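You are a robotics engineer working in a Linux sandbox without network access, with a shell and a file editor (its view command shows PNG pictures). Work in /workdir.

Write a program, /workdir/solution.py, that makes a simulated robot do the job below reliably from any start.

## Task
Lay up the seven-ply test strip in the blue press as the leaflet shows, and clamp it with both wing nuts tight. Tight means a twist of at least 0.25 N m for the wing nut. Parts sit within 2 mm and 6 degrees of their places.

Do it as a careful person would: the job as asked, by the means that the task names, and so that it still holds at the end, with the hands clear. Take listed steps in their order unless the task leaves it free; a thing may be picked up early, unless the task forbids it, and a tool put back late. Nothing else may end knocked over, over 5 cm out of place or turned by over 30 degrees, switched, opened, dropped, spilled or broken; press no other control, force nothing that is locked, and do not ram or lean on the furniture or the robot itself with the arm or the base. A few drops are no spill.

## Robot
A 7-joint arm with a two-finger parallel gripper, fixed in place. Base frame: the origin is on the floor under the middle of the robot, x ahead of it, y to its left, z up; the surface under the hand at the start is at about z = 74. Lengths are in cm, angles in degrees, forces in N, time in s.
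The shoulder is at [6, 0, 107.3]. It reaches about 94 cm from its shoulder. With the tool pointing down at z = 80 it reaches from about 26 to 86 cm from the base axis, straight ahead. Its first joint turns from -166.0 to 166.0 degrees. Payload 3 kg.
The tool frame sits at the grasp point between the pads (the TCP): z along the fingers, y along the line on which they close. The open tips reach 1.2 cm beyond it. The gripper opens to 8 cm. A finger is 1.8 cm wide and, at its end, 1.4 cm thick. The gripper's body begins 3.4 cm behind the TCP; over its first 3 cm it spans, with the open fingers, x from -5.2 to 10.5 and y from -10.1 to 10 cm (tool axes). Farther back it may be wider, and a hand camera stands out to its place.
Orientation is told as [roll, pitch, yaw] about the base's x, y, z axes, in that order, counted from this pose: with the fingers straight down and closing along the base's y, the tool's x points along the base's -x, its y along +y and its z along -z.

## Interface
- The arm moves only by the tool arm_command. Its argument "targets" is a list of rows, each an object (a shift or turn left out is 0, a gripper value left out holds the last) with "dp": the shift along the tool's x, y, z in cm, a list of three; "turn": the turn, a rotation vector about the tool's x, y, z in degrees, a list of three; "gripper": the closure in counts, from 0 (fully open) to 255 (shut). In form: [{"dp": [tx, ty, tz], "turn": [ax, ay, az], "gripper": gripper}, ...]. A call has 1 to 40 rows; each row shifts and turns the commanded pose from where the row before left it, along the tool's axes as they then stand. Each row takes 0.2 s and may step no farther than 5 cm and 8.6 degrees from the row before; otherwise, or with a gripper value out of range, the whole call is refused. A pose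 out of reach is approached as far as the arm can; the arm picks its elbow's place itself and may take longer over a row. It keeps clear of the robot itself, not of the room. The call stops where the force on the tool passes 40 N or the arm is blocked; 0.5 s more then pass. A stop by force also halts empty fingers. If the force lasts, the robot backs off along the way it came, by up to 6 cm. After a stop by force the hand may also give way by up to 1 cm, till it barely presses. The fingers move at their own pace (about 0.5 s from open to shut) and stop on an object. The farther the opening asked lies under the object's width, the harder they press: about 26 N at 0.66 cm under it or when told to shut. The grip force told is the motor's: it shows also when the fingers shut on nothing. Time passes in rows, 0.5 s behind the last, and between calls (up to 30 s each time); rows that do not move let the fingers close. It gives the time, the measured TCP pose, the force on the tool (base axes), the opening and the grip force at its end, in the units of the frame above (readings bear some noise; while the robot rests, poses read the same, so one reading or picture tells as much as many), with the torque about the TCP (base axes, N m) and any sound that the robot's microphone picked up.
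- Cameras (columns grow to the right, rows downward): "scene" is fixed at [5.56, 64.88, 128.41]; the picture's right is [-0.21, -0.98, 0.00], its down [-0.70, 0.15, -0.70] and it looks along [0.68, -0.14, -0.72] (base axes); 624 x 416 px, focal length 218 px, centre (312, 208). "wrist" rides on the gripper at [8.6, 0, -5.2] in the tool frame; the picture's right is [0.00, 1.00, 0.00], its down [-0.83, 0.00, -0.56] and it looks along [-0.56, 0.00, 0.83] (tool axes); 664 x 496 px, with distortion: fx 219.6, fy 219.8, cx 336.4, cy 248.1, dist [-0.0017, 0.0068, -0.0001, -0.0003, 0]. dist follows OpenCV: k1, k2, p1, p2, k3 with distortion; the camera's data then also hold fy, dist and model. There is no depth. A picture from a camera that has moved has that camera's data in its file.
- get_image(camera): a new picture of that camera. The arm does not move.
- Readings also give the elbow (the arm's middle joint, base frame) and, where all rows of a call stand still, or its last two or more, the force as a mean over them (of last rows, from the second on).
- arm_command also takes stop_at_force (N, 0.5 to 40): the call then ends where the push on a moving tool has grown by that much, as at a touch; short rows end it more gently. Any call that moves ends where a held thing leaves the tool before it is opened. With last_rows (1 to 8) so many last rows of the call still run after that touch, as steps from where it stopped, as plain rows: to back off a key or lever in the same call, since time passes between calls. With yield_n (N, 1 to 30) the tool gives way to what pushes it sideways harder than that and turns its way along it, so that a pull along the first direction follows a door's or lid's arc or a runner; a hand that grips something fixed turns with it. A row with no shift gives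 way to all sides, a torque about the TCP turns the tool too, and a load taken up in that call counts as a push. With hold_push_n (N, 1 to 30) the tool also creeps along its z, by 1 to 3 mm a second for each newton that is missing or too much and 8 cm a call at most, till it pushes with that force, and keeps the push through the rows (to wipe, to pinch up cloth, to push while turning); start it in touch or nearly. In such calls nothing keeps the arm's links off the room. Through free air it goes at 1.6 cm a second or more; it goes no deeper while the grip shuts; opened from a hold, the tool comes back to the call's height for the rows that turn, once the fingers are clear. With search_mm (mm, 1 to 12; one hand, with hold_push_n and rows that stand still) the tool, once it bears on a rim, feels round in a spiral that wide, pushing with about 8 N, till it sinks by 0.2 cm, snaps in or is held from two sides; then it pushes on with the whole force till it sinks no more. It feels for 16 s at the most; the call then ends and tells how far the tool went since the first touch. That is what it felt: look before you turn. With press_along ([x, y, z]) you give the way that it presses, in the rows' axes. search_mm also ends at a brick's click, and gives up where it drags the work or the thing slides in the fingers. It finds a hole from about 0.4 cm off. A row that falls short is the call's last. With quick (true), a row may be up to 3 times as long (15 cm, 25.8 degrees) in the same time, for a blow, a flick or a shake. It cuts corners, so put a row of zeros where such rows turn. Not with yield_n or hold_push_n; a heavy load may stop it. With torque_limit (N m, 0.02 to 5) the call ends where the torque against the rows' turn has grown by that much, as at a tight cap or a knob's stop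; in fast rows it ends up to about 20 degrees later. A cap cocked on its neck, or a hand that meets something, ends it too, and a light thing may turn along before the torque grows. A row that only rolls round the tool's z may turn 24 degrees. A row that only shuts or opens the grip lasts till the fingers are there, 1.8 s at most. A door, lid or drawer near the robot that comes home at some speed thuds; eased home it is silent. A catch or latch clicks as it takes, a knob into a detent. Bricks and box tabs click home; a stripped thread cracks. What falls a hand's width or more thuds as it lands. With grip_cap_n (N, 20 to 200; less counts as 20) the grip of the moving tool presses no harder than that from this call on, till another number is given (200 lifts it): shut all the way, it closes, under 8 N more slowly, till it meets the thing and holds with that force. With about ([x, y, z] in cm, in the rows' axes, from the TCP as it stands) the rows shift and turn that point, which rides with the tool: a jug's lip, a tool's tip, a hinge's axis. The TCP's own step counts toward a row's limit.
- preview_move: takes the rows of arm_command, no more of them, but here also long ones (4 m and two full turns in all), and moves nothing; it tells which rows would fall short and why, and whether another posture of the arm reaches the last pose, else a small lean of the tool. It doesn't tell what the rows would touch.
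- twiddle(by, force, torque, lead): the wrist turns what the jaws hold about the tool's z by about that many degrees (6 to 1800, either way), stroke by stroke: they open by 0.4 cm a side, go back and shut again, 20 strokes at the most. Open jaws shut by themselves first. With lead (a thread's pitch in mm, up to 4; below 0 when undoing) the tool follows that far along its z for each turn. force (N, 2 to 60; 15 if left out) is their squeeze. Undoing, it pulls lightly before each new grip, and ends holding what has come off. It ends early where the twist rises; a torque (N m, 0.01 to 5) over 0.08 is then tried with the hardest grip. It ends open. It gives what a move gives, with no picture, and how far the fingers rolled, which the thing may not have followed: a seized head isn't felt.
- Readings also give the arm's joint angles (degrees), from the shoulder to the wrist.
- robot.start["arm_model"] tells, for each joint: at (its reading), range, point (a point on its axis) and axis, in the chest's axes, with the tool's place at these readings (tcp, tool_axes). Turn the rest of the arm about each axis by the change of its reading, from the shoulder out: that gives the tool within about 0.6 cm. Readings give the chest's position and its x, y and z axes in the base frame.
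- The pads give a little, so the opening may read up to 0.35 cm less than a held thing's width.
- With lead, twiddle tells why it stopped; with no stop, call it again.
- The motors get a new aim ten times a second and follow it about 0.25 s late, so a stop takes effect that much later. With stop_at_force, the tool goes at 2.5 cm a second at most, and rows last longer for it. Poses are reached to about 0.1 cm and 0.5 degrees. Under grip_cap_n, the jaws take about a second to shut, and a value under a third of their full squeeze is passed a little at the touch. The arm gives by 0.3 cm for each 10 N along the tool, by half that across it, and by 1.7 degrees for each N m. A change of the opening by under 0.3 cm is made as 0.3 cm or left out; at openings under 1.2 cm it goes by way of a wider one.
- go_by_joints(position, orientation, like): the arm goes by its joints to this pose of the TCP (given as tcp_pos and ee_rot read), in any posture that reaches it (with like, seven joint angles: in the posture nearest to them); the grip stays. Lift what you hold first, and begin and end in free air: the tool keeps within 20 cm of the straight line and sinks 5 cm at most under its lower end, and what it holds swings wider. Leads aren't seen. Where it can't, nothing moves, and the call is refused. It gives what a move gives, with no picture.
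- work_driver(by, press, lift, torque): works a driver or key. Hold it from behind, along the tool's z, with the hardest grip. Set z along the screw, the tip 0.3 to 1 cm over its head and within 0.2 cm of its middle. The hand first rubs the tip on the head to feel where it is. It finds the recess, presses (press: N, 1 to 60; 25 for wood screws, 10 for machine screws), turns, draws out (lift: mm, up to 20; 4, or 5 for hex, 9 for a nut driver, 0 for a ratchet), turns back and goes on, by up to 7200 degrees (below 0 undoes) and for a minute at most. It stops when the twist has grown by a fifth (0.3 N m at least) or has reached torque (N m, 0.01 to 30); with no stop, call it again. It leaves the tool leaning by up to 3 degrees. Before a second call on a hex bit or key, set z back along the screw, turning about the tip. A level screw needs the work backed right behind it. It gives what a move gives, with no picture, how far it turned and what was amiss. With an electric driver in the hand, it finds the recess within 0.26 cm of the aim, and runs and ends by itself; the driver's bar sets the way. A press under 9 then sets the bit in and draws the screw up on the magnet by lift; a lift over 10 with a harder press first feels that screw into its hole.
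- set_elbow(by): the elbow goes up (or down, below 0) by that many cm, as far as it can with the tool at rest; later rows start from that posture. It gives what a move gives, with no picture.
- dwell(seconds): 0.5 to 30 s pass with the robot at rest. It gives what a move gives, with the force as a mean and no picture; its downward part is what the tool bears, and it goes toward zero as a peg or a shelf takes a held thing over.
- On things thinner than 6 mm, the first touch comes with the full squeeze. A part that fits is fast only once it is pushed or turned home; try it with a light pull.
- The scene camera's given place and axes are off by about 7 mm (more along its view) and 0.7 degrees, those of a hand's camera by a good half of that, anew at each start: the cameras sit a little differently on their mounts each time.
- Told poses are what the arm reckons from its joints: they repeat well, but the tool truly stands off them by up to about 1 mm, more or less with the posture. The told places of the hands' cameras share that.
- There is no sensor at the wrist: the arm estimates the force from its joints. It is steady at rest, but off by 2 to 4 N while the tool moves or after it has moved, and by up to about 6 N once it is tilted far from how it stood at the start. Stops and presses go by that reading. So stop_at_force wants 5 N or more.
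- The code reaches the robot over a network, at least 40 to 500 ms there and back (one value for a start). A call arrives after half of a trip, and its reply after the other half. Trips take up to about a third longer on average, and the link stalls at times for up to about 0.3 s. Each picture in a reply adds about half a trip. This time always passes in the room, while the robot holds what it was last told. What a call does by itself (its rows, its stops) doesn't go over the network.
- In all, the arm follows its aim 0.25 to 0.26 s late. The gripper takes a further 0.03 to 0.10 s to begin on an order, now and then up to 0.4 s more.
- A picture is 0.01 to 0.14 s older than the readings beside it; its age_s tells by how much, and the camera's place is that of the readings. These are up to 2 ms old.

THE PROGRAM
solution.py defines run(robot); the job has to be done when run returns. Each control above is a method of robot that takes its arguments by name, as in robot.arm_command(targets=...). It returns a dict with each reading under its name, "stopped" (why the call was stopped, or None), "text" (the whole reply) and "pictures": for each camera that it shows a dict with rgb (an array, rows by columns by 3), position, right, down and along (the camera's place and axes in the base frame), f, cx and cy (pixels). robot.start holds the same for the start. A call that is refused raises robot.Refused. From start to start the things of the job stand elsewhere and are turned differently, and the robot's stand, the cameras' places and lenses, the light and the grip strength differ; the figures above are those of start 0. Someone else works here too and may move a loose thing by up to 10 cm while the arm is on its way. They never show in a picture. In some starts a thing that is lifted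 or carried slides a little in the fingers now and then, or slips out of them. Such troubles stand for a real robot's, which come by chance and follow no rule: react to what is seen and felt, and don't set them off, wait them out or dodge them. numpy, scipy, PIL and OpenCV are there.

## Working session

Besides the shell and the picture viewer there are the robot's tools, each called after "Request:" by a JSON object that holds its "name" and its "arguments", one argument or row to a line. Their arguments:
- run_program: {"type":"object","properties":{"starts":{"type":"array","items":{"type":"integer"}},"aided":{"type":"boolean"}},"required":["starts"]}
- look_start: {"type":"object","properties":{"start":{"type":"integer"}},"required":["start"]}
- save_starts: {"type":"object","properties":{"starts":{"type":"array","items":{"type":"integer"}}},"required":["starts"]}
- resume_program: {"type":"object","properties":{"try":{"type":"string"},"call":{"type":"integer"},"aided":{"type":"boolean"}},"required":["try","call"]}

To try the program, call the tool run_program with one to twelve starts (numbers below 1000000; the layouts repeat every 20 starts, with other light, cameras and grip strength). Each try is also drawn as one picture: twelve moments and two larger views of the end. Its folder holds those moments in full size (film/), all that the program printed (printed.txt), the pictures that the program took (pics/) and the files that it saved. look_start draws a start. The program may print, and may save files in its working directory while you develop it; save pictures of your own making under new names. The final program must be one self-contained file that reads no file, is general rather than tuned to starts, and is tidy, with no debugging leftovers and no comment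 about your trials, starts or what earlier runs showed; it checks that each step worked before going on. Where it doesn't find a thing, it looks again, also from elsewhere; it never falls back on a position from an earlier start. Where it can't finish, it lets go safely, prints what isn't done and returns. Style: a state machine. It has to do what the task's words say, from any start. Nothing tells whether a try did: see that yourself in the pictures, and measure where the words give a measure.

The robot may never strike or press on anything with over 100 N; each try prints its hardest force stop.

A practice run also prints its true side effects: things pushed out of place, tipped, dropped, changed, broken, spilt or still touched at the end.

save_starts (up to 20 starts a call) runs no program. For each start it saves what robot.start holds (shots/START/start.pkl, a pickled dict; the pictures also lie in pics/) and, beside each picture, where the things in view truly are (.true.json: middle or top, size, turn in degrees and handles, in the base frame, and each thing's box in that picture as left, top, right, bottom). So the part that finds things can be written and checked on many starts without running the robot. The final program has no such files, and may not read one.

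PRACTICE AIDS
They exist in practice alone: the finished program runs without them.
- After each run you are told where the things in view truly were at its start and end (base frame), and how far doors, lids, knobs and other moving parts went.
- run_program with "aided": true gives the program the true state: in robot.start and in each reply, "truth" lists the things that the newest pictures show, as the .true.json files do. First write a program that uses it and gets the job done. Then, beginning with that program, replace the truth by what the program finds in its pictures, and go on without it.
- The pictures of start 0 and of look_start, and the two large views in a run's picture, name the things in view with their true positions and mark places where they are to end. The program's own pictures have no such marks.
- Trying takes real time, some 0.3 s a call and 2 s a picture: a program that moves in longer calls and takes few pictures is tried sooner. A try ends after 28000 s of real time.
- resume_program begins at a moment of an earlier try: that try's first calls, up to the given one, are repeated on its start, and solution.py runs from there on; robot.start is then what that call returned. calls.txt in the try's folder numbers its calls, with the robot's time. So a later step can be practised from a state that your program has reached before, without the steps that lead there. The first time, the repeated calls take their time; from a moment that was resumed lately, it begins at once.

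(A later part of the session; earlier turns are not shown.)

```bash
cd /workdir && cat src/d_bench.py src/e_plan.py
```

```text
# ---------------------------------------------------------------- the bench as it is known

class Bench:
    """The press, the leaflet, the parts that wait or are laid, and the racks under them."""

    def __init__(self, shoulder):
        self.shoulder = shoulder
        self.press = self.leaflet = None
        self.waiting, self.laid, self.homes, self.racks = [], [], [], []

    def furnish(self):
        """Note where each part was found, and the racks that the plies and the washers lie on."""
        self.homes = [Thing(thing.kind, thing.pose) for thing in self.waiting if thing.kind is not NUT]
        raised = [home for home in self.homes if home.pose[2, 3] > TABLE + 1.5]
        for kinds in ((FACE, CORE), (BAND,)):
            plies = [home for home in raised if home.kind in kinds]
            if plies:
                middle, (length, width), angle = cv2.minAreaRect(self.footprint(plies))
                self.racks.append(post(shift(*middle, TABLE + 0.8) @ turn(z=angle), length + 1.2, width + 1.2))
                self.racks += [post(level(ply.pose, TABLE + 1.7), ply.kind.size[0] + 1.6, 3.3) for ply in plies]
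        washers = [home.middle for home in raised if home.kind is WASHER]
        for middle in washers:
            block = shift(*middle[:2], TABLE + 1.55) @ turn(z=heading(washers[0] - washers[-1]))
            self.racks.append(post(block, 1.6 if len(washers) > 1 else 4.8, 4.8))

    @staticmethod
    def footprint(things):
        return np.vstack([apply(thing.pose, outline(thing.kind)[0]) for thing in things])[:, :2].astype(np.float32)

    def obstacles(self, without=None):
        boxes = list(self.racks)
        if self.press:
            press = self.press.pose
            boxes.append(post(press, *PRESS.size[:2]))
            for x, y in product((-1, 1), repeat=2):
                boxes += [post(press @ shift(x * along, y * GUIDE_Y), 1.4, 0.85, GUIDE_TOP) for along in GUIDES_X]
                boxes.append(post(press @ shift(x * 16.9, y * 3.5), 1.3, 1.3, 0.4))
            for x in (-1, 1):
                boxes.append(post(press @ shift(x * 10.98), 0.8, 2.7, GUIDE_TOP))
                boxes.append(post(press @ shift(x * STUD_X), 1.1, 1.1, STUD_TOP))
        if self.leaflet:
            boxes.append((self.leaflet.pose @ shift(z=-8), np.array(LEAFLET.size) / 2 + (0.3, 0.5, 8)))
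        for thing in self.waiting + self.laid:
            if thing is without:
                continue
            if thing.kind is NUT:
                boxes.append((thing.pose @ shift(z=1.3), np.array(NUT.size) / 2))
            else:
                boxes.append(post(thing.pose, *thing.kind.size[:2]))
        return Obstacles(boxes)

    def from_studs(self, place):
        """The level distance of a place from the line between the studs."""
        x, y, _ = apply(inv(self.press.pose), place)
        return np.hypot(max(abs(x) - STUD_X, 0), y)

    def in_press(self, thing):
        points = apply(inv(self.press.pose) @ thing.pose, np.vstack(solids(thing.kind)))
        return bool(((abs(points[:, 0]) < 16.3) & (abs(points[:, 1]) < 4.2)).any())

    def inland(self, place):
        """How far a place lies inside the area that the press and the racks span, and so from the bench's edges."""
        hull = cv2.convexHull(self.footprint([home for home in self.homes if home.kind is not WASHER] + [self.press]))
        return cv2.pointPolygonTest(hull, tuple(place[:2]), True)

    def free_places(self, without):
        """Places on the bare bench among the racks, away from the press, the roomiest first."""
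        places = apply(self.press.pose, lattice(np.arange(-40, 41, 2), np.arange(0, 33, 2), [-PRESS.top]))
        places = places[[self.from_studs(place) > 10 and self.inland(place) > 2.0 for place in places]]
        rooms = self.obstacles(without).distances(places + (0, 0, 0.5), 9.0)
        radii = norm(places[:, :2] - self.shoulder[:2], axis=1)
        chosen = []
        for k in np.argsort(0.4 * np.maximum(abs(radii - 52) - 16, 0) - rooms):
            if rooms[k] > 3.5 and all(norm(places[k] - other) > 3.5 for other in chosen):
                chosen.append(places[k])
        return chosen[:12]

    def on_leaflet(self, view, thing):
        """Whether the line of sight to the thing ends on the leaflet, which shows the parts too."""
        if not self.leaflet:
            return False
        face = inv(self.leaflet.pose)
        camera, place = apply(face, view.pose[:3, 3]), apply(face, thing.pose[:3, 3])
        crossing = camera + (place - camera) * camera[2] / (camera[2] - place[2] + 1e-9)
        return place[2] < 0.5 and (abs(crossing[:2]) < np.array(LEAFLET.size[:2]) / 2 + 0.5).all()

    def echo(self, view, thing):
        """Whether the line of sight to a nut or a washer passes through one that is known."""
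        sight = thing.pose[:3, 3] - view.pose[:3, 3]
        return any(norm(np.cross(other.middle - view.pose[:3, 3], sight)) < 1.8 * norm(sight)
                   for other in self.waiting + self.laid if other.kind is thing.kind and other.kind not in BLOCKS)

    def known(self, thing, fallen):
        """Whether a find is one of the things already noted."""
        near = 1.5 if fallen else thing.kind.size[1] * 0.8
        return any(other.kind is thing.kind and norm((other.middle - thing.middle) * (1, 1, 0.7)) < near
                   for other in self.waiting + self.laid)

    def glimpse(self, views, kinds, middle, fallen):
        """Rough finds of these kinds, best first; fallen things may lie at any height."""
        wanted = [(kind, top) for kind in kinds
                  for top in (min(kind.top, kind.size[2]) + np.arange(0, 8.1, 1.6) if fallen else [kind.top])]
        blocks = [pair for pair in wanted if pair[0] in BLOCKS]
        rough = []
        for view in views:
            area = (view.tool[:2, 3], 38) if middle is None else (middle, 24)
            seen = spot_blocks(view, blocks, *area, 0.2 if fallen else 0.33) if blocks else []
            for kind, top in wanted:
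                if kind not in BLOCKS:
                    seen += (spot_nuts if kind is NUT else spot_washers)(view, top, *area)
            rough += [thing for thing in seen if not self.on_leaflet(view, thing) and not self.echo(view, thing)
                      and 18 < apart(thing.pose, shift(*self.shoulder)) < 95]
        return sorted(rough, key=lambda thing: -thing.score)

    def spot(self, views, kinds, middle=None, fallen=False):
        """The things of these kinds that the pictures show and that are not yet known, best first."""
        rough, found = self.glimpse(views, kinds, middle, fallen), []
        for kind in kinds:
            distinct, gap = [], 1.5 if fallen else min(kind.size[0] * 0.7, 4.5)
            for thing in rough:
                if (thing.kind is kind and not self.known(thing, fallen)
                        and all(norm(thing.pose[:3, 3] - other.pose[:3, 3]) > gap for other in distinct)):
                    distinct.append(thing)
            for guess in distinct[:8 if fallen else kind.count + 2]:
                place = guess.pose[:3, 3]
                if kind is NUT:
                    nearest = sorted(views, key=lambda view: norm(view.pose[:3, 3] - place))
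                    thing = fit_nut([view for view in nearest if view.sees(place[None])[0]][:3], place)
                    thing.score -= max(0, abs(thing.middle[2] - TABLE - 1.4) - (9 if fallen else 1.5))
                elif fallen:
                    thing = fit_fallen(guess, views)
                    thing.score = (3 * thing.score + thing.weakest) / 4
                else:
                    thing = remeasure(guess, views, ON_BENCH * (1, 1, 0.1 if kind is BOARD else 10, 1, 1, 1))
                    thing.score = (thing.score + guess.score) / 2
                thing.astray = fallen
                log('spot', kind.name, '%.2f %.2f' % (guess.score, thing.score), twist_of(thing.pose))  #D
                if thing.score > (0.5 if kind in (PRESS, BOARD) else 0.62) and self.rests(thing):
                    found.append(thing)
        return sorted(found, key=lambda thing: -thing.score)

    def rests(self, thing):
        """Whether a find is neither sunk in the bench nor, if it is taken to have fallen, afloat in the air."""
        gap = self.obstacles().gap(apply(thing.pose, np.vstack(solids(thing.kind)))) if thing.astray else 0
        return thing.middle[2] > TABLE - 0.2 and gap < 2.0

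    def note(self, found, least=0.0):
        """Add what is new among the finds to the things that wait, the surest first."""
        for thing in sorted(found, key=lambda thing: -thing.score):
            count = sum(other.kind is thing.kind for other in self.waiting + self.laid)
            if (count < thing.kind.count and thing.score > least and not self.known(thing, thing.astray)
                    and (thing.astray or self.from_studs(thing.middle) > 4.5)):
                self.waiting.append(thing)

    def bears_washer(self, board):
        return any((abs(apply(inv(board.pose), thing.middle)[:2]) < (13, 1.5)).all()
                   for thing in self.waiting if thing.kind is WASHER)

    def missing(self):
        known = [thing.kind for thing in self.waiting + self.laid]
        return [kind for kind in (FACE, CORE, BAND, PLATE, BEAM, WASHER, NUT) if known.count(kind) < kind.count]


# ---------------------------------------------------------------- planning grips and ways

Step = namedtuple('Step', 'name kind x base')
# hold: the tool's pose in the part's frame.  width: what the shut fingers should then span.
Grip = namedtuple('Grip', 'hold opening width')
LEANS = (0, -8, 8, -16, 16, -24, 24, -32, 32, 40, 48)


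def recipe():
    """The leaflet's steps: each part's place along the press and the height that it rests on."""
    steps, base = [], 0.0
    for ply, kind in enumerate((FACE, BAND, CORE, BAND, CORE, BAND, FACE, PLATE, BEAM, WASHER, NUT), 1):
        places = {BAND: (7.06, 0.06, -7.06), WASHER: (STUD_X, -STUD_X), NUT: (STUD_X, -STUD_X)}.get(kind, (0.0,))
        for number, x in enumerate(places, 1):
            name = kind.name + (' %d' % number) * (len(places) > 1) + (' of ply %d' % ply) * (ply <= 7)
            steps.append(Step(name, kind, x, base))
        base += kind.size[2]
    return steps


# Where along its length a part may be held, best first: the heavy ones would pivot if held far from their middle.
OFFSETS = {BAND: (0, 0.8, -0.8, 1.6, -1.6, 2.4, -2.4), WASHER: (0,), PLATE: (-1.5, 0, 1.3, -2.8, 2.8),
           BEAM: (-4.6, -3, -5.6, -1.5, 0, 1.5, 3, 5)}
OFFSETS[FACE] = OFFSETS[CORE] = (-1.5, 0, 1.3, 5.6, 6.6, -5.6, 7.6, -7.6, 3.5, -3.5, 9.2, -9.2)


def edge_grips(part):
    """Ways to take a flat part by its edges, each with its cost."""
    kind = part.kind
    length, width, thickness = kind.size
    depths = {PLATE: (0.85, 0.6, 0.38), BEAM: (1.9, 1.1)}.get(kind, thickness + np.array([0.55, 0.2, -0.08]))
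    ways = [(0, yaw, width) for yaw in range(0, 360, 20 if kind is WASHER else 180)]
    ways += [(2, yaw, length) for yaw in (90, 270) if kind is BAND]
    for (cost, yaw, span), pitch, roll in product(ways, LEANS[:-1], (0, -3, 3, -6, 6, -12, 12)):
        lean = tool_turn(roll, pitch)
        reach = tip_depth(lean) - span / 2 * abs(np.tan(np.radians(roll)))
        for (rank, offset), (shallow, depth), spare in product(enumerate(OFFSETS[kind]), enumerate(depths), (1.4, 0.7)):
            if span + spare <= 8 and (span == width or abs(offset) < 2) and not (roll and depth < 0.35):
                yield (cost + 0.5 * rank + 1.2 * shallow + (spare < 1) + 0.1 * abs(pitch) + roll ** 2 / 11,
                       Grip(turn(z=yaw) @ shift(offset, 0, reach - depth) @ lean, span + spare, span))


def standing_grips():
    """Ways to take a wing nut that stands: by its wing tips, by its hub or, if it is hemmed in, by one wing."""
    ways = [(abs(skew) / 3 + 3 * (z > 2), 0, z, 90 + skew, NUT_SPAN, 1.4) for z in (1.6, 2.6) for skew in (0, 10, -10)]
    ways += [(1 + abs(skew) / 12, 0, 1.6, skew, 2 * HUB_RADIUS, 1.4) for skew in (0, 15, -15, 30, -30, 42, -42)]
    ways += [(8 + abs(skew) / 12, x, 2.6, skew, WING_THICKNESS, 1.2 + abs(skew) / 25)
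             for x, skew in product((2.1, -2.1), (0, 20, -20, 40, -40))]
    for (cost, x, z, yaw, width, spare), flip, pitch, cramped in product(ways, (0, 180), LEANS, (0, 1)):
        hold = shift(x, 0, z) @ tool_turn(0, pitch, yaw + flip)
        yield cost + 0.1 * abs(pitch) + 2 * cramped, Grip(hold, width + spare - 0.6 * cramped, width)


def lying_grips(nut):
    """Ways to take a wing nut that lies on its side: by its wing tips, by its hub or by one wing."""
    ways = [(0.0, (0, 0, 1.7), (1, 0, 0), NUT_SPAN, (0, 10, -10, 20, -20)),
            (0.5, (0, 0, 0.75), (0, 0, 1), 1.4, (0, 12, -12, 24, -24))]
    ways += [(1.0, (side * 1.8, 0, 1.45), (0.67 * side, 0, -0.74), 1.4, (0, 10, -10)) for side in (1, -1)]
    hub, *wings = solids(NUT)
    skin = np.vstack([hub] + [np.linspace(wing, np.roll(wing, 2, 0), 8).reshape(-1, 3) for wing in wings])
    for cost, centre, closing, width, skews in ways:
        x, y, z = apply(nut.pose, centre)
        for skew, flip, pitch, extra, spare in product(skews, (90, 270), LEANS, (0, 0.4), (1.5, 0.9)):
            lean = tool_turn(0, pitch, heading(nut.pose[:3, :3] @ closing) + flip + skew)
            tool = shift(x, y, max(z - 0.87 + extra, TABLE + 0.08) + tip_depth(lean)) @ lean
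            hold = inv(nut.pose) @ tool
            along, across, depth = apply(inv(hold), skin).T
            between = across[(abs(along) < 1.05) & (depth < 1.3)]
            if len(between) > 8:
                span, middle = np.ptp(between), (between.min() + between.max()) / 2
                awkwardness = 0.1 * abs(skew) + 0.02 * abs(pitch) + 3 * extra + (spare < 1)
                yield (cost + awkwardness + 2 * max(span - width - 0.3, 0),
                       Grip(hold @ shift(0, middle), span + spare, (span + width) / 2))


def grips(part):
    if part.kind is not NUT:
        return edge_grips(part)
    return standing_grips() if tilt(part.pose) < 20 else lying_grips(part)


def corner_presses(part, slide, obstacles):
    """Ways to bear on a flat part with a fingertip's corner: at its middle, or ahead where it stays supported."""
    way = slide / norm(slide)
    extent = min(np.array(part.kind.size[:2]) / 2 / (abs(way @ part.pose[:3, :2]) + 1e-9))
    under = apply(shift(*slide) @ part.pose, lattice((-1.8, 1.8), (-0.4, 0.4), [-part.kind.size[2] - 0.35]))
    aheads = [ahead for ahead in np.arange(0, extent - 1, 2.2)
              if not ahead or all(obstacles.gap(point[None] + ahead * way) < 0 for point in under)]
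    for ahead, roll, pitch, yaw in product(aheads, (-8, 8), (-8, 8, -18, 18, -28, 28, -36, 36), range(0, 360, 30)):
        lean = tool_turn(roll, pitch, yaw)
        corners = apply(lean, lattice((-0.9, 0.9), (-1.4, 1.4), [1.2]))
        corner = corners[(corners @ part.pose[:3, 2]).argmin()]
        yield ahead / 12 + abs(pitch) / 40, shift(*(part.middle + ahead * way - corner)) @ lean


def climbs(pose, way):
    """Whether a level way leads up the slope of a part in this pose."""
    return way[:2] @ pose[:2, 2] < -0.06 * norm(way[:2])


def letting_go(kind, goal, held):
    """The tool's pose for opening: the part just over its goal, the fingertips clear of what it rests on."""
    tool = goal @ inv(held)
    sole = apply(goal, np.vstack(solids(kind)))[:, 2].min()
    return shift(z=0.1 + max(0.0, sole - tool[2, 3] + tip_depth(tool, kind.size[1]))) @ tool


class Planner:
    """Chooses grips, places to put things down and ways that keep the hand clear."""

    def __init__(self, arm, bench):
        self.arm, self.bench = arm, bench

    def seat(self, step):
        """The pose in which the step's part is to end."""
        return self.bench.press.pose @ shift(step.x, 0, step.base + (0 if step.kind is NUT else step.kind.size[2]))

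    def easiest(self, goals, part, grip, favourite=None):
        """The goal at which the hand has room and the arm is most at ease; None if there is none."""
        obstacles, options = self.bench.obstacles(part), []
        favourite = self.arm.joints[6] if favourite is None else favourite
        for goal in goals:
            tool = letting_go(part.kind, goal, inv(grip.hold))
            room = obstacles.room(tool, grip.width + 1.0, 0.45)
            joints = self.arm.posture(tool, obstacles) if room > 0.12 else None
            if joints is not None:
                options.append(((abs(joints[6] - favourite) + abs(joints[4])) / 400 - min(room, 0.3), goal))
        return min(options, key=lambda option: option[0])[1] if options else None

    def seating(self, part, step, grip):
        """The pose in the press to which the part can be brought with this grip; else None."""
        _, closing, fingers, place = grip.hold[:3].T
        on_axis = fingers[2] < -0.985 and norm(place[:2]) < 1
        if part.kind is not step.kind or abs(closing[2]) > 0.13 or part.kind is NUT and not on_axis:
            return None
        flips = range(0, 360, 30 if part.kind in (WASHER, NUT) else 180)
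        return self.easiest([self.seat(step) @ turn(z=flip) for flip in flips], part, grip,
                            -185 if part.kind is NUT else None)

    @staticmethod
    def resting(nut, grip):
        """How a nut so held can be set on the bench: upright enough to stand, else flat on its hub, else as it is."""
        axis = np.cross(grip.hold[:3, 2], (0, 0, -1))
        poses = [turn(*(slant * axis / (norm(axis) + 1e-9))) for slant in range(0, 23, 2)]
        poses += [turn(x=np.copysign(90, -grip.hold[1, 2])), shift(*-nut.pose[:3, 3]) @ nut.pose]
        for pose in poses:
            pose = shift(z=TABLE - apply(pose, np.vstack(solids(NUT)))[:, 2].min()) @ pose
            if Obstacles().grip_room(pose @ grip.hold, grip.opening, grip.width) > 0.12:
                break
        return pose

    def racking(self, part, grip):
        """A pose for a flat part on a vacant place of its rack, or for the beam on the bench; None if there is none."""
        others, kind = self.bench.obstacles(part), part.kind
        homes = [shift(z=kind.size[2] - home.kind.size[2]) @ home.pose for home in self.bench.homes
                 if (home.kind in (BEAM, PLATE) if kind is BEAM
                     else home.kind.size[:2] == kind.size[:2] and home.pose[2, 3] > TABLE + 1.5)]
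        goals = [home @ turn(z=flip) for home, flip in product(homes, range(0, 360, 30 if kind is WASHER else 180))
                 if others.gap(apply(shift(z=0.25) @ home, solids(kind)[0])) > 0.05]
        goal = self.easiest(goals, part, grip)
        if goal is None and kind is BEAM:  # if it has pivoted between the pads, it pivots back as it meets the bench
            place, slope = grip.hold[:3, 3], np.degrees(np.arcsin(grip.hold[0, 2]))
            goal = self.easiest([home @ shift(*place) @ turn(y=slope) @ shift(*-place) for home in goals], part, grip)
        return goal

    def parking(self, part, grip, skip=0):
        """A pose aside for the part; a nut goes on the bare bench, if it must lie then so that it can be stood up."""
        if part.kind is not NUT:
            return self.racking(part, grip)
        pose, obstacles = self.resting(part, grip), self.bench.obstacles(part)
        righting = [other for cost, other in grips(Thing(NUT, pose))
                    if tilt(pose) > 30 and cost < 1 and other.hold[2, 2] < -0.5]

        def rightable(goal):
            return any(obstacles.grip_room(goal @ hold, opening, width) > 0.3
                       and self.arm.posture(goal @ hold, obstacles) is not None for hold, opening, width in righting)

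        for fussy, (x, y, _) in product((True, False), self.bench.free_places(part)[skip:]):
            goals = [shift(x, y) @ turn(z=yaw) @ pose for yaw in range(0, 360, 20)]
            goal = self.easiest(filter(rightable, goals) if fussy else goals, part, grip, -45)
            if goal is not None:
                return goal
        return None

    def sequel(self, part, step, grip):
        """The cost of what follows a grip: nothing if the part can go straight to its seat."""
        if self.seating(part, step, grip) is not None:
            return 0
        slant = tilt(self.resting(part, grip)) if part.kind is NUT else 90
        return 5 + slant / 6 if slant < 30 else 11 + max(slant - 95, 0) / 5

    def best_grip(self, part, step, spoilt=(), least=np.inf):
        """The cheapest grip that has room and is unlike those that failed, or None, and its cost."""
        obstacles, best = self.bench.obstacles(part), None
        floor = 5 * (part.kind is not step.kind or part.kind is NUT and tilt(part.pose) > 20)
        for cost, grip in sorted(grips(part), key=lambda option: option[0]):
            if cost + floor >= least:
                break
            tool = part.pose @ grip.hold
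            if self.arm.too_far(tool):
                continue
            room = obstacles.grip_room(tool, grip.opening, grip.width)
            cost += 6 * max(0.5 - room, 0) + 40 * max(0.05 - room, 0)
            cost += 2 * sum(not differs(tool, other, 0.7, 7) for other in spoilt)
            joints = self.arm.posture(tool, obstacles) if room > -0.15 and cost + floor < least else None
            if joints is not None:
                cost += abs(joints[6] + 45) / 600
                cost += self.sequel(part, step, grip) if cost + floor < least else np.inf
                if cost < least:
                    best, least = grip, cost
        log('grip', part.kind.name, round(least, 2), best and (twist_of(part.pose @ best.hold @ DOWN), best.opening))  #D
        return best, least

    def pressing(self, part, end):
        """The poses between which the shut fingers can slide a flat part to this end; None if there are none."""
        obstacles, slide, options = self.bench.obstacles(part), (end - part.pose)[:3, 3], []
        if climbs(part.pose, slide):  # that would drag the rack along, so the part is first pressed nearly level
            uphill = shift(*part.middle[:2], end[2, 3] + 1.2) @ turn(z=heading(-part.pose[:3, 2]))
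            tools, slide[2] = [(0, uphill @ shift(0.9) @ turn(y=-3) @ tool_turn(yaw=yaw)) for yaw in (90, 270)], 0
        else:
            tools = corner_presses(part, slide, obstacles)
        for cost, tool in tools:
            poses = [shift(*(share * slide)) @ tool for share in (0, 0.5, 1)]
            room = 0 if self.arm.too_far(tool) else min(obstacles.room(pose, 0.0, 0.3) for pose in poses)
            if room > 0.3:
                options.append((cost - min(room, 1.0), poses))
        for _, poses in sorted(options, key=lambda option: option[0]):
            if all(self.arm.posture(pose, obstacles) is not None for pose in poses):
                return poses[::2]
        return None

    def course(self, part, way):
        """Poses that a flat part takes on as it is slid this way, until it meets something or nears an edge."""
        bench, kind, obstacles = self.bench, part.kind, self.bench.obstacles(part)
        pose, rim = obstacles.bedded(kind, part.pose), outline(kind)[0] * (1, 1, 0) + (0, 0, 0.2 - kind.size[2])
        room, inland = min(obstacles.gap(apply(pose, rim)) - 0.03, 0.02), min(bench.inland(part.middle), 0) - 1
        for count in range(1, 29):
            pose = shift(*(0.3 * way)) @ pose
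            if obstacles.gap(apply(pose, rim)) < room or bench.inland(pose[:3, 3]) < inland:
                return
            pose = obstacles.bedded(kind, pose)
            if count in (4, 8, 11, 15, 22, 28) and (tilt(pose) < 3 or not climbs(part.pose, way)):
                yield pose

    def sliding(self, part, step, least):
        """The best slide after which a flat part that lies far off, tipped or hemmed in is easier to take, or None."""
        start, best = part.pose, None
        ways = () if part.kind is NUT else apply(turn(z=heading(start[:3, 0])), circle(12))
        ends = [(apart(start, end) / 2 + tilt(end) / 3, end) for way in ways for end in self.course(part, way)]
        for effort, end in sorted(ends, key=lambda option: option[0]):
            part.pose = end
            grip, cost = self.best_grip(part, step, least=least - effort)
            part.pose = start
            slide = grip and self.pressing(part, end)
            if slide:
                best, least = slide, cost + effort
        return best

    def route(self, start, goal, obstacles, load, depth=4):
        """Postures between which the arm can go by its joints without touching anything; None if none are found."""
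        arm = self.arm

        def room(joints):
            tool = arm.forward(joints)[0]
            return min(obstacles.room(tool, arm.opening), obstacles.gap(apply(tool, load)),
                       obstacles.gap(arm.forearm(joints), FOREARM - 1))

        count = int(abs(goal - start).max() / 6 + abs(goal - start)[0] / 2) + 2
        path = np.linspace(start, goal, count)
        places = np.array([arm.forward(joints)[0][:3, 3] for joints in path])
        lowest = places[[0, -1], 2].min()
        needed = min(1.2, min(room(start), room(goal)) - 0.15)
        sag, bow = lowest - places[:, 2].min(), norm(places[count // 2] - places[[0, -1]].mean(0))
        if sag < 3 and bow < 17 and all(room(joints) > needed for joints in path[1:-1]):
            return [goal]
        halfway = (start + goal) / 2
        middle = arm.forward(halfway)[0]
        outward = middle[:2, 3] - arm.shoulder[:2]
        for inward, up in ((0, 0), (0, 3), (-5, 2), (5, 2), (10, 3), (16, 5), (24, 8)) if depth else ():
            via = hover(shift(*(-inward * outward / norm(outward))) @ middle, max(lowest, CRUISE) + up)
            joints = arm.solve(via, halfway)
            if joints is not None and room(joints) > 3.5:
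                first = self.route(start, joints, obstacles, load, depth - 1)
                second = first and self.route(joints, goal, obstacles, load, depth - 1)
                return second and first + second
        return None

    def way(self, goal, obstacles, load):
        """A route from where the arm is, if need be one that begins and ends with a rise; None if there is none."""
        arm = self.arm
        route = self.route(arm.joints, goal, obstacles, load)
        for lift in (4, 9, 16):
            ends = [arm.solve(shift(z=lift) @ arm.forward(joints)[0], joints) for joints in (arm.joints, goal)]
            if not route and all(end is not None for end in ends):
                high = self.route(*ends, obstacles, load)
                route = high and ends[:1] + high + [goal]
        raised = arm.joints - (0, 0, 0, 30, 0, 0, 0)  # an elbow that has swung aside comes back with the forearm raised
        if not route and raised[3] > 40 and self.route(arm.joints, raised, obstacles, load, 0):
            high = self.route(raised, goal, obstacles, load)
            route = high and [raised] + high
        return route
```

```bash
cd /workdir && sed -n 1,400p src/f_job.py
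```

```text
# ---------------------------------------------------------------- the job

SETBACKS, STROKES = 14, 70  # the most setbacks in one step, and the most strokes for both nuts
AWKWARD = 20  # a part whose best grip costs more than this is first slid to a better place
SURE = 0.78  # the score from which a find is noted at once
EMPTY = 0.12  # fingers that shut farther than this hold nothing
ENTRY = 0.4  # how far short of its place a crossband is lowered
TWIST, GIVE = 0.55, 1.7  # the twist that a nut is brought to (N m), and the wrist's give for each N m
# Fingers that stand FORK apart meet a nut's wings at CONTACT degrees from their line; a stroke begins PLAY before.
FORK, CONTACT, PLAY = 3.2, 32, 33


class Job:
    """The state machine: each state is a method that returns the next one."""

    def __init__(self, robot):
        self.robot, self.arm = robot, Arm(robot)
        self.bench = Bench(self.arm.shoulder)
        self.planner = Planner(self.arm, self.bench)
        self.steps, self.views = recipe(), []
        self.part = self.grip = self.goal = self.slide = None
        self.holding = self.refuted = False
        self.leads, self.spoilt = [], []
        self.setbacks = self.refusals = self.firm = self.strokes = 0
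        self.nut = None

    def run(self):
        state = self.survey
        state = self.__dict__.pop('resume', state)  #D
        while state:
            self.mark(state)  #D
            try:
                state = state()
            except (Trouble, ValueError, self.robot.Refused) as trouble:
                log('TROUBLE', trouble)  #D
                print('Setback: %s.' % trouble)
                self.setbacks += 1
                if state in (self.give_up, self.finish):
                    return
                state = self.recover if self.setbacks <= SETBACKS else self.give_up

    @property
    def step(self):
        return self.steps[min(len(self.bench.laid), len(self.steps) - 1)]

    @property
    def held(self):
        """The held part's pose in the tool frame."""
        return inv(self.grip.hold)

    @property
    def cruise(self):
        """The height at which the tool travels; the long beam may dip, so it is carried higher."""
        return CRUISE + 4 * (self.holding and self.part.kind is BEAM)

    @property
    def butting(self):
        """The way in which the step's crossband is slid home."""
        return np.sign(self.step.x) * self.bench.press.pose[:3, 0]

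    # -- getting about

    def reach(self, target):
        """Go to a pose through free air; tells whether there was a way."""
        goal = None if target is None else self.arm.solve(target)
        load = apply(self.held, np.vstack(solids(self.part.kind))) if self.holding else np.zeros((1, 3))
        obstacles = self.bench.obstacles(self.part if self.holding else None)
        way = goal is not None and self.planner.way(goal, obstacles, load)
        for joints in way or ():
            self.arm.swing(joints)
        return bool(way)

    def travel(self, target):
        if not self.reach(target):
            raise Trouble('there is no clear way')

    def rise(self):
        arm, height = self.arm, self.cruise
        if arm.aim[2, 3] < height - 0.5:
            high = arm.over(arm.aim, height)
            arm.move(hover(arm.aim, min(arm.aim[2, 3] + 1.2, height)),
                     hover(arm.aim, height) if high is None else high, step=2.2)

    def look_from(self, target):
        """A picture from this pose; none where the arm cannot go."""
        arm, obstacles = self.arm, self.bench.obstacles()
        joints = arm.solve(target)
        clear = (joints is not None and obstacles.room(target, 8) > 1.5
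                 and obstacles.gap(arm.forearm(joints), FOREARM) > 0.5)
        return [arm.look()] if clear and self.reach(target) else []

    def look_round(self, place, height):
        """Pictures of a place from several sides, leaning where it is far, near or hemmed in."""
        arm, views = self.arm, []
        azimuth = heading(place - arm.shoulder)
        for yaw in np.array((-80, 0, 80) if arm.joints[6] > -45 else (80, 0, -80)) + (0, 30, -30)[self.setbacks % 3]:
            for inward, lean in ((0, 0), (4, 10), (-6, -10), (9, 20), (-12, -15), (15, 25)):
                spot = shift(*place[:2], TABLE + height) @ turn(z=azimuth) @ shift(-inward) @ turn(y=-lean)
                seen = self.look_from(spot @ tool_turn(yaw=yaw))
                views += seen
                if seen:
                    break
        return views

    # -- states: finding out where things are

    def survey(self):
        """Sweep the bench from above until the press is found."""
        arm, bench = self.arm, self.bench
        arm.open_to(8)
        sweep = (-35, -6, 23, 52, 80)
        for azimuths in (sweep[::-1] if arm.joints[0] > 23 else sweep, (105, 60, 15, -30, -60, -90)):
            for azimuth in azimuths:
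                self.views += self.look_from(arm.polar(azimuth, 55, TABLE + 29) @ tool_turn(pitch=18))
            arm.eye.balance(self.views)
            found = bench.spot(self.views, [PRESS])
            if found:
                bench.press = press = found[0]
                if press.pose[:2, 1] @ (press.pose[:2, 3] - arm.shoulder[:2]) > 0:
                    press.pose = press.pose @ turn(z=180)
                bench.leaflet = spot_leaflet(self.views, press)
                bench.note(bench.spot(self.views, (FACE, CORE, BAND, PLATE, BEAM)), SURE)
                return self.calibrate
        raise Trouble('the press is not in sight')

    def calibrate(self):
        """Look at the press from all round, to learn both its place and the camera's true seat."""
        bench, press, close = self.bench, self.bench.press, []
        for x, y, height, pitch, yaw in ((-9, 0, 12, 0, 180), (7, 0, 17, 0, 180), (-9, -2, 19, 12, -90),
                                         (9, -2, 19, 12, -90), (0, 4, 13, -25, -90), (9, 0, 12, 0, 0),
                                         (-7, 0, 17, 0, 0)):
            close += self.look_from(press.pose @ shift(x, y, height) @ tool_turn(0, pitch, yaw))
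        marks = [press] + bench.waiting
        for thing in marks:
            thing.pose = level(thing.pose, TABLE + thing.kind.top)
        refine(marks, self.views + close, ON_BENCH, eye=self.arm.eye)
        log('seat', twist_of(self.arm.eye.seat), 'press', twist_of(press.pose), press.dbg)  #D
        bench.waiting = [thing for thing in bench.waiting if thing.confirmed]
        refine([press], close, ON_BENCH, (3, 2, 2))
        log('press', twist_of(press.pose), press.dbg)  #D
        if press.score < 0.5:
            raise Trouble('the press cannot be measured')
        press.pose = level(press.pose, TABLE + PRESS.top)
        self.views += close
        bench.leaflet = spot_leaflet(self.views, press) or bench.leaflet
        log('leaflet', bench.leaflet and (twist_of(inv(press.pose) @ bench.leaflet.pose), bench.leaflet.dbg))  #D
        return self.sound_bed

    def probe(self, tools, opening=0.0):
        """Bring the fingers over the handiest of these poses in the press; gives that pose."""
        arm, obstacles = self.arm, self.bench.obstacles()
        ways = [(abs(joints[6] - arm.joints[6]), tool) for tool in tools for joints in [arm.posture(tool, obstacles)]
                if joints is not None and obstacles.gap(apply(tool, BODY)) > 0.4]
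        if not ways:
            raise Trouble('the press is out of reach')
        tool = min(ways, key=lambda way: way[0])[1]
        self.travel(arm.over(tool))
        if abs(arm.opening - opening) > 0.1:
            arm.open_to(opening)
        arm.move(hover(tool, self.bench.press.pose[2, 3] + GUIDE_TOP + 3.2))
        return tool

    def sound(self, x, height):
        """Touch what lies in the press; tells by how much it stands over this height."""
        arm = self.arm
        tool = self.probe([self.bench.press.pose @ shift(x, 0, height + 1.2) @ tool_turn(yaw=yaw) for yaw in (0, 180)])
        if arm.glide(shift(z=0.7) @ tool, step=0.4, stop_at_force=9):
            arm.glide(shift(z=-0.8) @ tool, step=0.06, stop_at_force=7)
        error = arm.tool[2, 3] - tool[2, 3]
        log('sound', round(error, 2))  #D
        self.rise()
        return error

    def sound_bed(self):
        """Touch the empty press bed to learn its height."""
        error = self.sound(0, 0)
        if abs(error) > 0.4:
            raise Trouble('the press bed is not where it was seen')
        self.bench.press.pose = shift(z=error) @ self.bench.press.pose
        return self.gauge

    def gauge(self):
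        """Touch the guides from between them, across the press and along it, to learn where its middle is."""
        arm, press = self.arm, self.bench.press
        for axis, place, play in ((1, (GUIDES_X[0], 0), 1.32), (0, (0, GUIDE_Y), 1.9)):
            tool = self.probe([press.pose @ turn(z=flip) @ shift(*place, 2.6) @ DOWN for flip in (0, 180)])
            way, touches = press.pose[:3, axis], []
            arm.lower(tool, 9)
            for side in (way, -way):
                arm.move(shift(*(side * (play - 0.6))) @ tool)
                arm.glide(shift(*(side * (play + 0.6))) @ tool, step=0.06, stop_at_force=7)
                touches.append((arm.tool - tool)[:3, 3] @ way)
            arm.move(tool)
            self.rise()
            log('gauge', axis, np.mean(touches).round(3), (np.ptp(touches) / 2).round(3))  #D
            if abs(np.ptp(touches) / 2 - play) < 0.12:
                press.pose = shift(*(np.mean(touches) * way)) @ press.pose
        return self.take_stock

    def scan(self, fallen):
        """Look from more places while any part is missing; gives the finds, of which only the sure ones are noted."""
        arm, bench, finds = self.arm, self.bench, []
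        middle = heading(bench.press.pose[:3, 3] - arm.shoulder)
        for azimuth, radius in ((32, 70), (48, 62), (-32, 70), (0, 62), (20, 38), (-20, 38), (65, 55), (-50, 55)):
            if bench.missing():
                place = arm.polar(middle + azimuth, radius, TABLE + 23)
                views = self.look_from(place @ tool_turn(pitch=12))
                if fallen:
                    views += self.look_from(place @ tool_turn(yaw=90))
                finds += bench.spot(views, bench.missing(), fallen=fallen)
                bench.note(finds, SURE)
                self.views += views
        return finds

    def take_stock(self):
        """Find all parts anew, now that the camera's seat is known."""
        bench = self.bench
        bench.waiting = []
        finds = bench.spot(self.views, bench.missing())
        bench.note(finds, SURE)
        bench.note(finds + self.scan(fallen=False))
        bench.note(filter(bench.bears_washer, bench.spot(self.views, [BOARD])))
        bench.furnish()
        log('stock', [(t.kind.name[:5], t.middle.round(1).tolist()) for t in bench.waiting])  #D
        return self.choose

    def search(self):
        """Look round the places where something went amiss, then all over, until no part is missing."""
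        bench, finds = self.bench, []
        self.arm.open_to(8)
        for place in self.leads:
            views = self.look_round(place, 18)
            near = [thing for thing in bench.waiting if thing.kind is not BOARD and norm(thing.middle - place) < 16]
            doubtful = [thing for thing in near if not remeasure(thing, views, ON_BENCH).confirmed]
            bench.waiting = [thing for thing in bench.waiting if thing not in doubtful]
            if bench.missing():
                finds += bench.spot(views, bench.missing(), place, fallen=True)
                bench.note(finds, SURE)
            bench.waiting += [thing for thing in doubtful if thing is not self.part and thing.kind in bench.missing()]
            if not bench.missing():
                break
        self.leads = []
        if self.setbacks % 3:
            bench.note(finds)
        if self.step.kind in bench.missing():
            bench.note(finds + self.scan(fallen=True))
        return self.choose

    # -- states: taking a part

    def agenda(self):
        """The parts to deal with next: what fell into the press, nuts that the beam would hem in, the step's own."""
        bench, kind = self.bench, self.step.kind
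        parts = [thing for thing in bench.waiting if thing.astray and bench.in_press(thing)]
        if parts:
            return sorted(parts, key=lambda thing: -thing.middle[2])
        if kind is BEAM:
            parts = [thing for thing in bench.waiting if thing.kind is NUT and bench.from_studs(thing.middle) < 13
                      and not thing.shifted]
        return parts + sorted((thing for thing in bench.waiting if thing.kind is kind),
                              key=lambda thing: (not thing.astray, tilt(thing.pose) > 20, norm(thing.middle[:2])))

    def choose(self):
        """Pick the part to take next, and a grip for it."""
        if len(self.bench.laid) == len(self.steps):
            return self.tighten
        if self.setbacks > SETBACKS:
            return self.give_up
        if self.step.kind is NUT and STOP: return None  #D
        for self.part in self.agenda():
            if self.seated() and self.part.kind in (BEAM, WASHER, NUT):
                return self.tick_off
            if self.seated() and not self.refuted:
                return self.inspect
            if self.seated() and self.part.kind is BAND and self.step.x < 0 and not self.refusals:
                return self.close_up
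            if self.part.kind is NUT and not self.part.examined:
                return self.examine
            self.grip, cost = self.planner.best_grip(self.part, self.step, self.spoilt)
            self.slide = self.planner.sliding(self.part, self.step, cost) if cost > AWKWARD + self.setbacks else None
            if self.slide:
                return self.drag
            if self.grip:
                return self.approach
        raise Trouble('no %s can be taken' % self.step.kind.name)

    def drag(self):
        """Bear on the part with the shut fingers and slide it toward where it can be taken."""
        arm, part, (tool, end) = self.arm, self.part, self.slide
        self.travel(arm.over(tool))
        arm.open_to(8)
        planned = part.pose
        self.locate([arm.look()], ON_BENCH, (8, 6, 4, 3, 2, 2))
        if differs(planned, part.pose, 0.5, 4):
            return self.choose
        arm.open_to(0)
        arm.move(shift(z=1.0) @ tool)
        arm.glide(shift(z=-0.5) @ tool, step=0.1, stop_at_force=7)
        arm.glide(end @ inv(tool) @ arm.aim, step=0.3, hold_push_n=8 if part.kind in (PLATE, BEAM) else 5,
                  press_along=(-arm.aim[2, :3]).tolist())
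        self.leads = [apply(end @ inv(tool), part.middle)]
        self.bench.waiting.remove(part)
        self.setbacks += 1
        self.rise()
        return self.search

    def examine(self):
        """Find out from close by how a nut lies."""
        self.arm.open_to(8)
        nut = fit_nut(self.look_round(self.part.middle, 12.5), self.part.middle)
        log('nut', twist_of(nut.pose), 'tilt', tilt(nut.pose), nut.middle, nut.score)  #D
        if not nut.confirmed:
            raise Trouble('the nut is not where it was')
        self.part.pose, self.part.examined = nut.pose, True
        return self.choose

    def approach(self):
        """Go over the part, and measure it from there and from closer by."""
        arm, part, planned = self.arm, self.part, self.part.pose
        self.travel(arm.over(part.pose @ self.grip.hold))
        arm.open_to(self.grip.opening)
        views = [arm.look()]
        score = self.locate(views, ON_BENCH * (1, 1, 5, 3, 3, 1), (8, 6, 4, 3, 2, 2))
        if differs(planned, part.pose, 0.8, 8):
            return self.choose
        arm.move(shift(z=3.5) @ part.pose @ self.grip.hold)
        loss = score - self.locate(views + [arm.look()], ANYHOW, (5, 3, 2, 2))
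        if part.kind.size[0] > 10 and loss > 0.13 + 0.04 * self.setbacks:  # moved along its length, it still half fits
            raise Trouble('the %s has been moved' % part.kind.name)
        return self.grasp

    def locate(self, views, freedom, reaches):
        """Correct the part's pose from the pictures, and tell the score; a nearly flat part is taken to lie flat."""
        part = self.part
        seen = remeasure(part, views, (0.15, 0.15, 0.15, 1, 1, 1) if part.kind is NUT else freedom, reaches)
        log('locate', twist_of(seen.pose), seen.score, getattr(seen, 'dbg', ''))  #D
        sure = seen.confirmed and (part.kind is not BAND or seen.score > 0.85)  # its grain can pass for its end
        if not sure and not (part.astray and seen.score > 0.5):
            raise Trouble('the %s is not where it was' % part.kind.name)
        part.pose = seen.pose
        if tilt(part.pose) < (8 if part.kind is NUT else 2):
            height, thickness = part.pose[2, 3], part.kind.size[2] * (part.kind is not NUT)
            usual = TABLE + thickness, self.bench.press.pose[2, 3] + self.step.base + thickness
            likeliest = usual[self.bench.in_press(part)]
            part.pose = level(part.pose, likeliest if abs(height - likeliest) < 0.2 else height)
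        return seen.score

    def grasp(self):
        arm, part = self.arm, self.part
        target = part.pose @ self.grip.hold
        floor = self.bench.press.pose[2, 3] - PRESS.top + 0.05
        target = hover(target, max(target[2, 3], floor + tip_depth(target, self.grip.opening)))
        self.spoilt.append(target)
        arm.lower(target, 9)
        if arm.tool[2, 3] > target[2, 3] + 0.2:
            raise Trouble('something is in the way of the fingers')
        arm.open_to(0)
        if arm.opening < EMPTY or abs(arm.opening - self.grip.width + 0.12) > (0.8 if part.kind is NUT else 0.35):
            arm.open_to(self.grip.opening)
            raise Trouble('the grip missed the %s' % part.kind.name)
        held = inv(arm.tool) @ part.pose
        held[1, 3] = self.held[1, 3]
        self.grip = Grip(inv(held), self.grip.opening, arm.opening + 0.12)
        self.holding, self.refuted, self.refusals = True, False, 0
        self.rise()
        return self.carry

    def measure_held(self):
        """Check that the part is still held, and see how far it has slid between the pads."""
        arm, kind = self.arm, self.part.kind
        if arm.opening < EMPTY or abs(arm.opening - self.grip.width) > 0.6:
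            raise Trouble('the %s has slipped' % kind.name)
        seen = fit_held(Thing(kind, arm.tool @ self.held), arm.look())
        change = twist_of(inv(arm.tool) @ seen.pose @ self.grip.hold)
        log('in hand', change, round(seen.score, 2), getattr(seen, 'dbg', ''))  #D
        if seen.confirmed:
            change[[1, 3, 5]] *= kind is NUT
            self.grip = self.grip._replace(hold=self.grip.hold @ inv(pose_of(change)))

    def carry(self):
        """Bring the part over its seat, or over a place aside if it cannot be seated as it is held."""
        planner, part = self.planner, self.part
        if part.kind in (BEAM, NUT):
            self.measure_held()
        for _ in range(3):
            seat = planner.seating(part, self.step, self.grip)
            hopeless = seat is None or self.refusals >= (1 if part.kind is BEAM else 3)
            aside = planner.parking(part, self.grip, self.refusals // 2) if hopeless else None
            self.goal = seat if aside is None else aside
            if self.goal is None:
                raise Trouble('there is no place for the %s' % part.kind.name)
            hold = self.grip.hold
            self.travel(self.arm.over(self.goal @ hold, self.cruise))
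            self.measure_held()
            if not differs(hold, self.grip.hold, 0.25, 8 if part.kind is NUT else 3):
                break
        if aside is not None:
            return self.park
        return {BEAM: self.mount, WASHER: self.mount, NUT: self.start_thread}.get(part.kind, self.lay)
```

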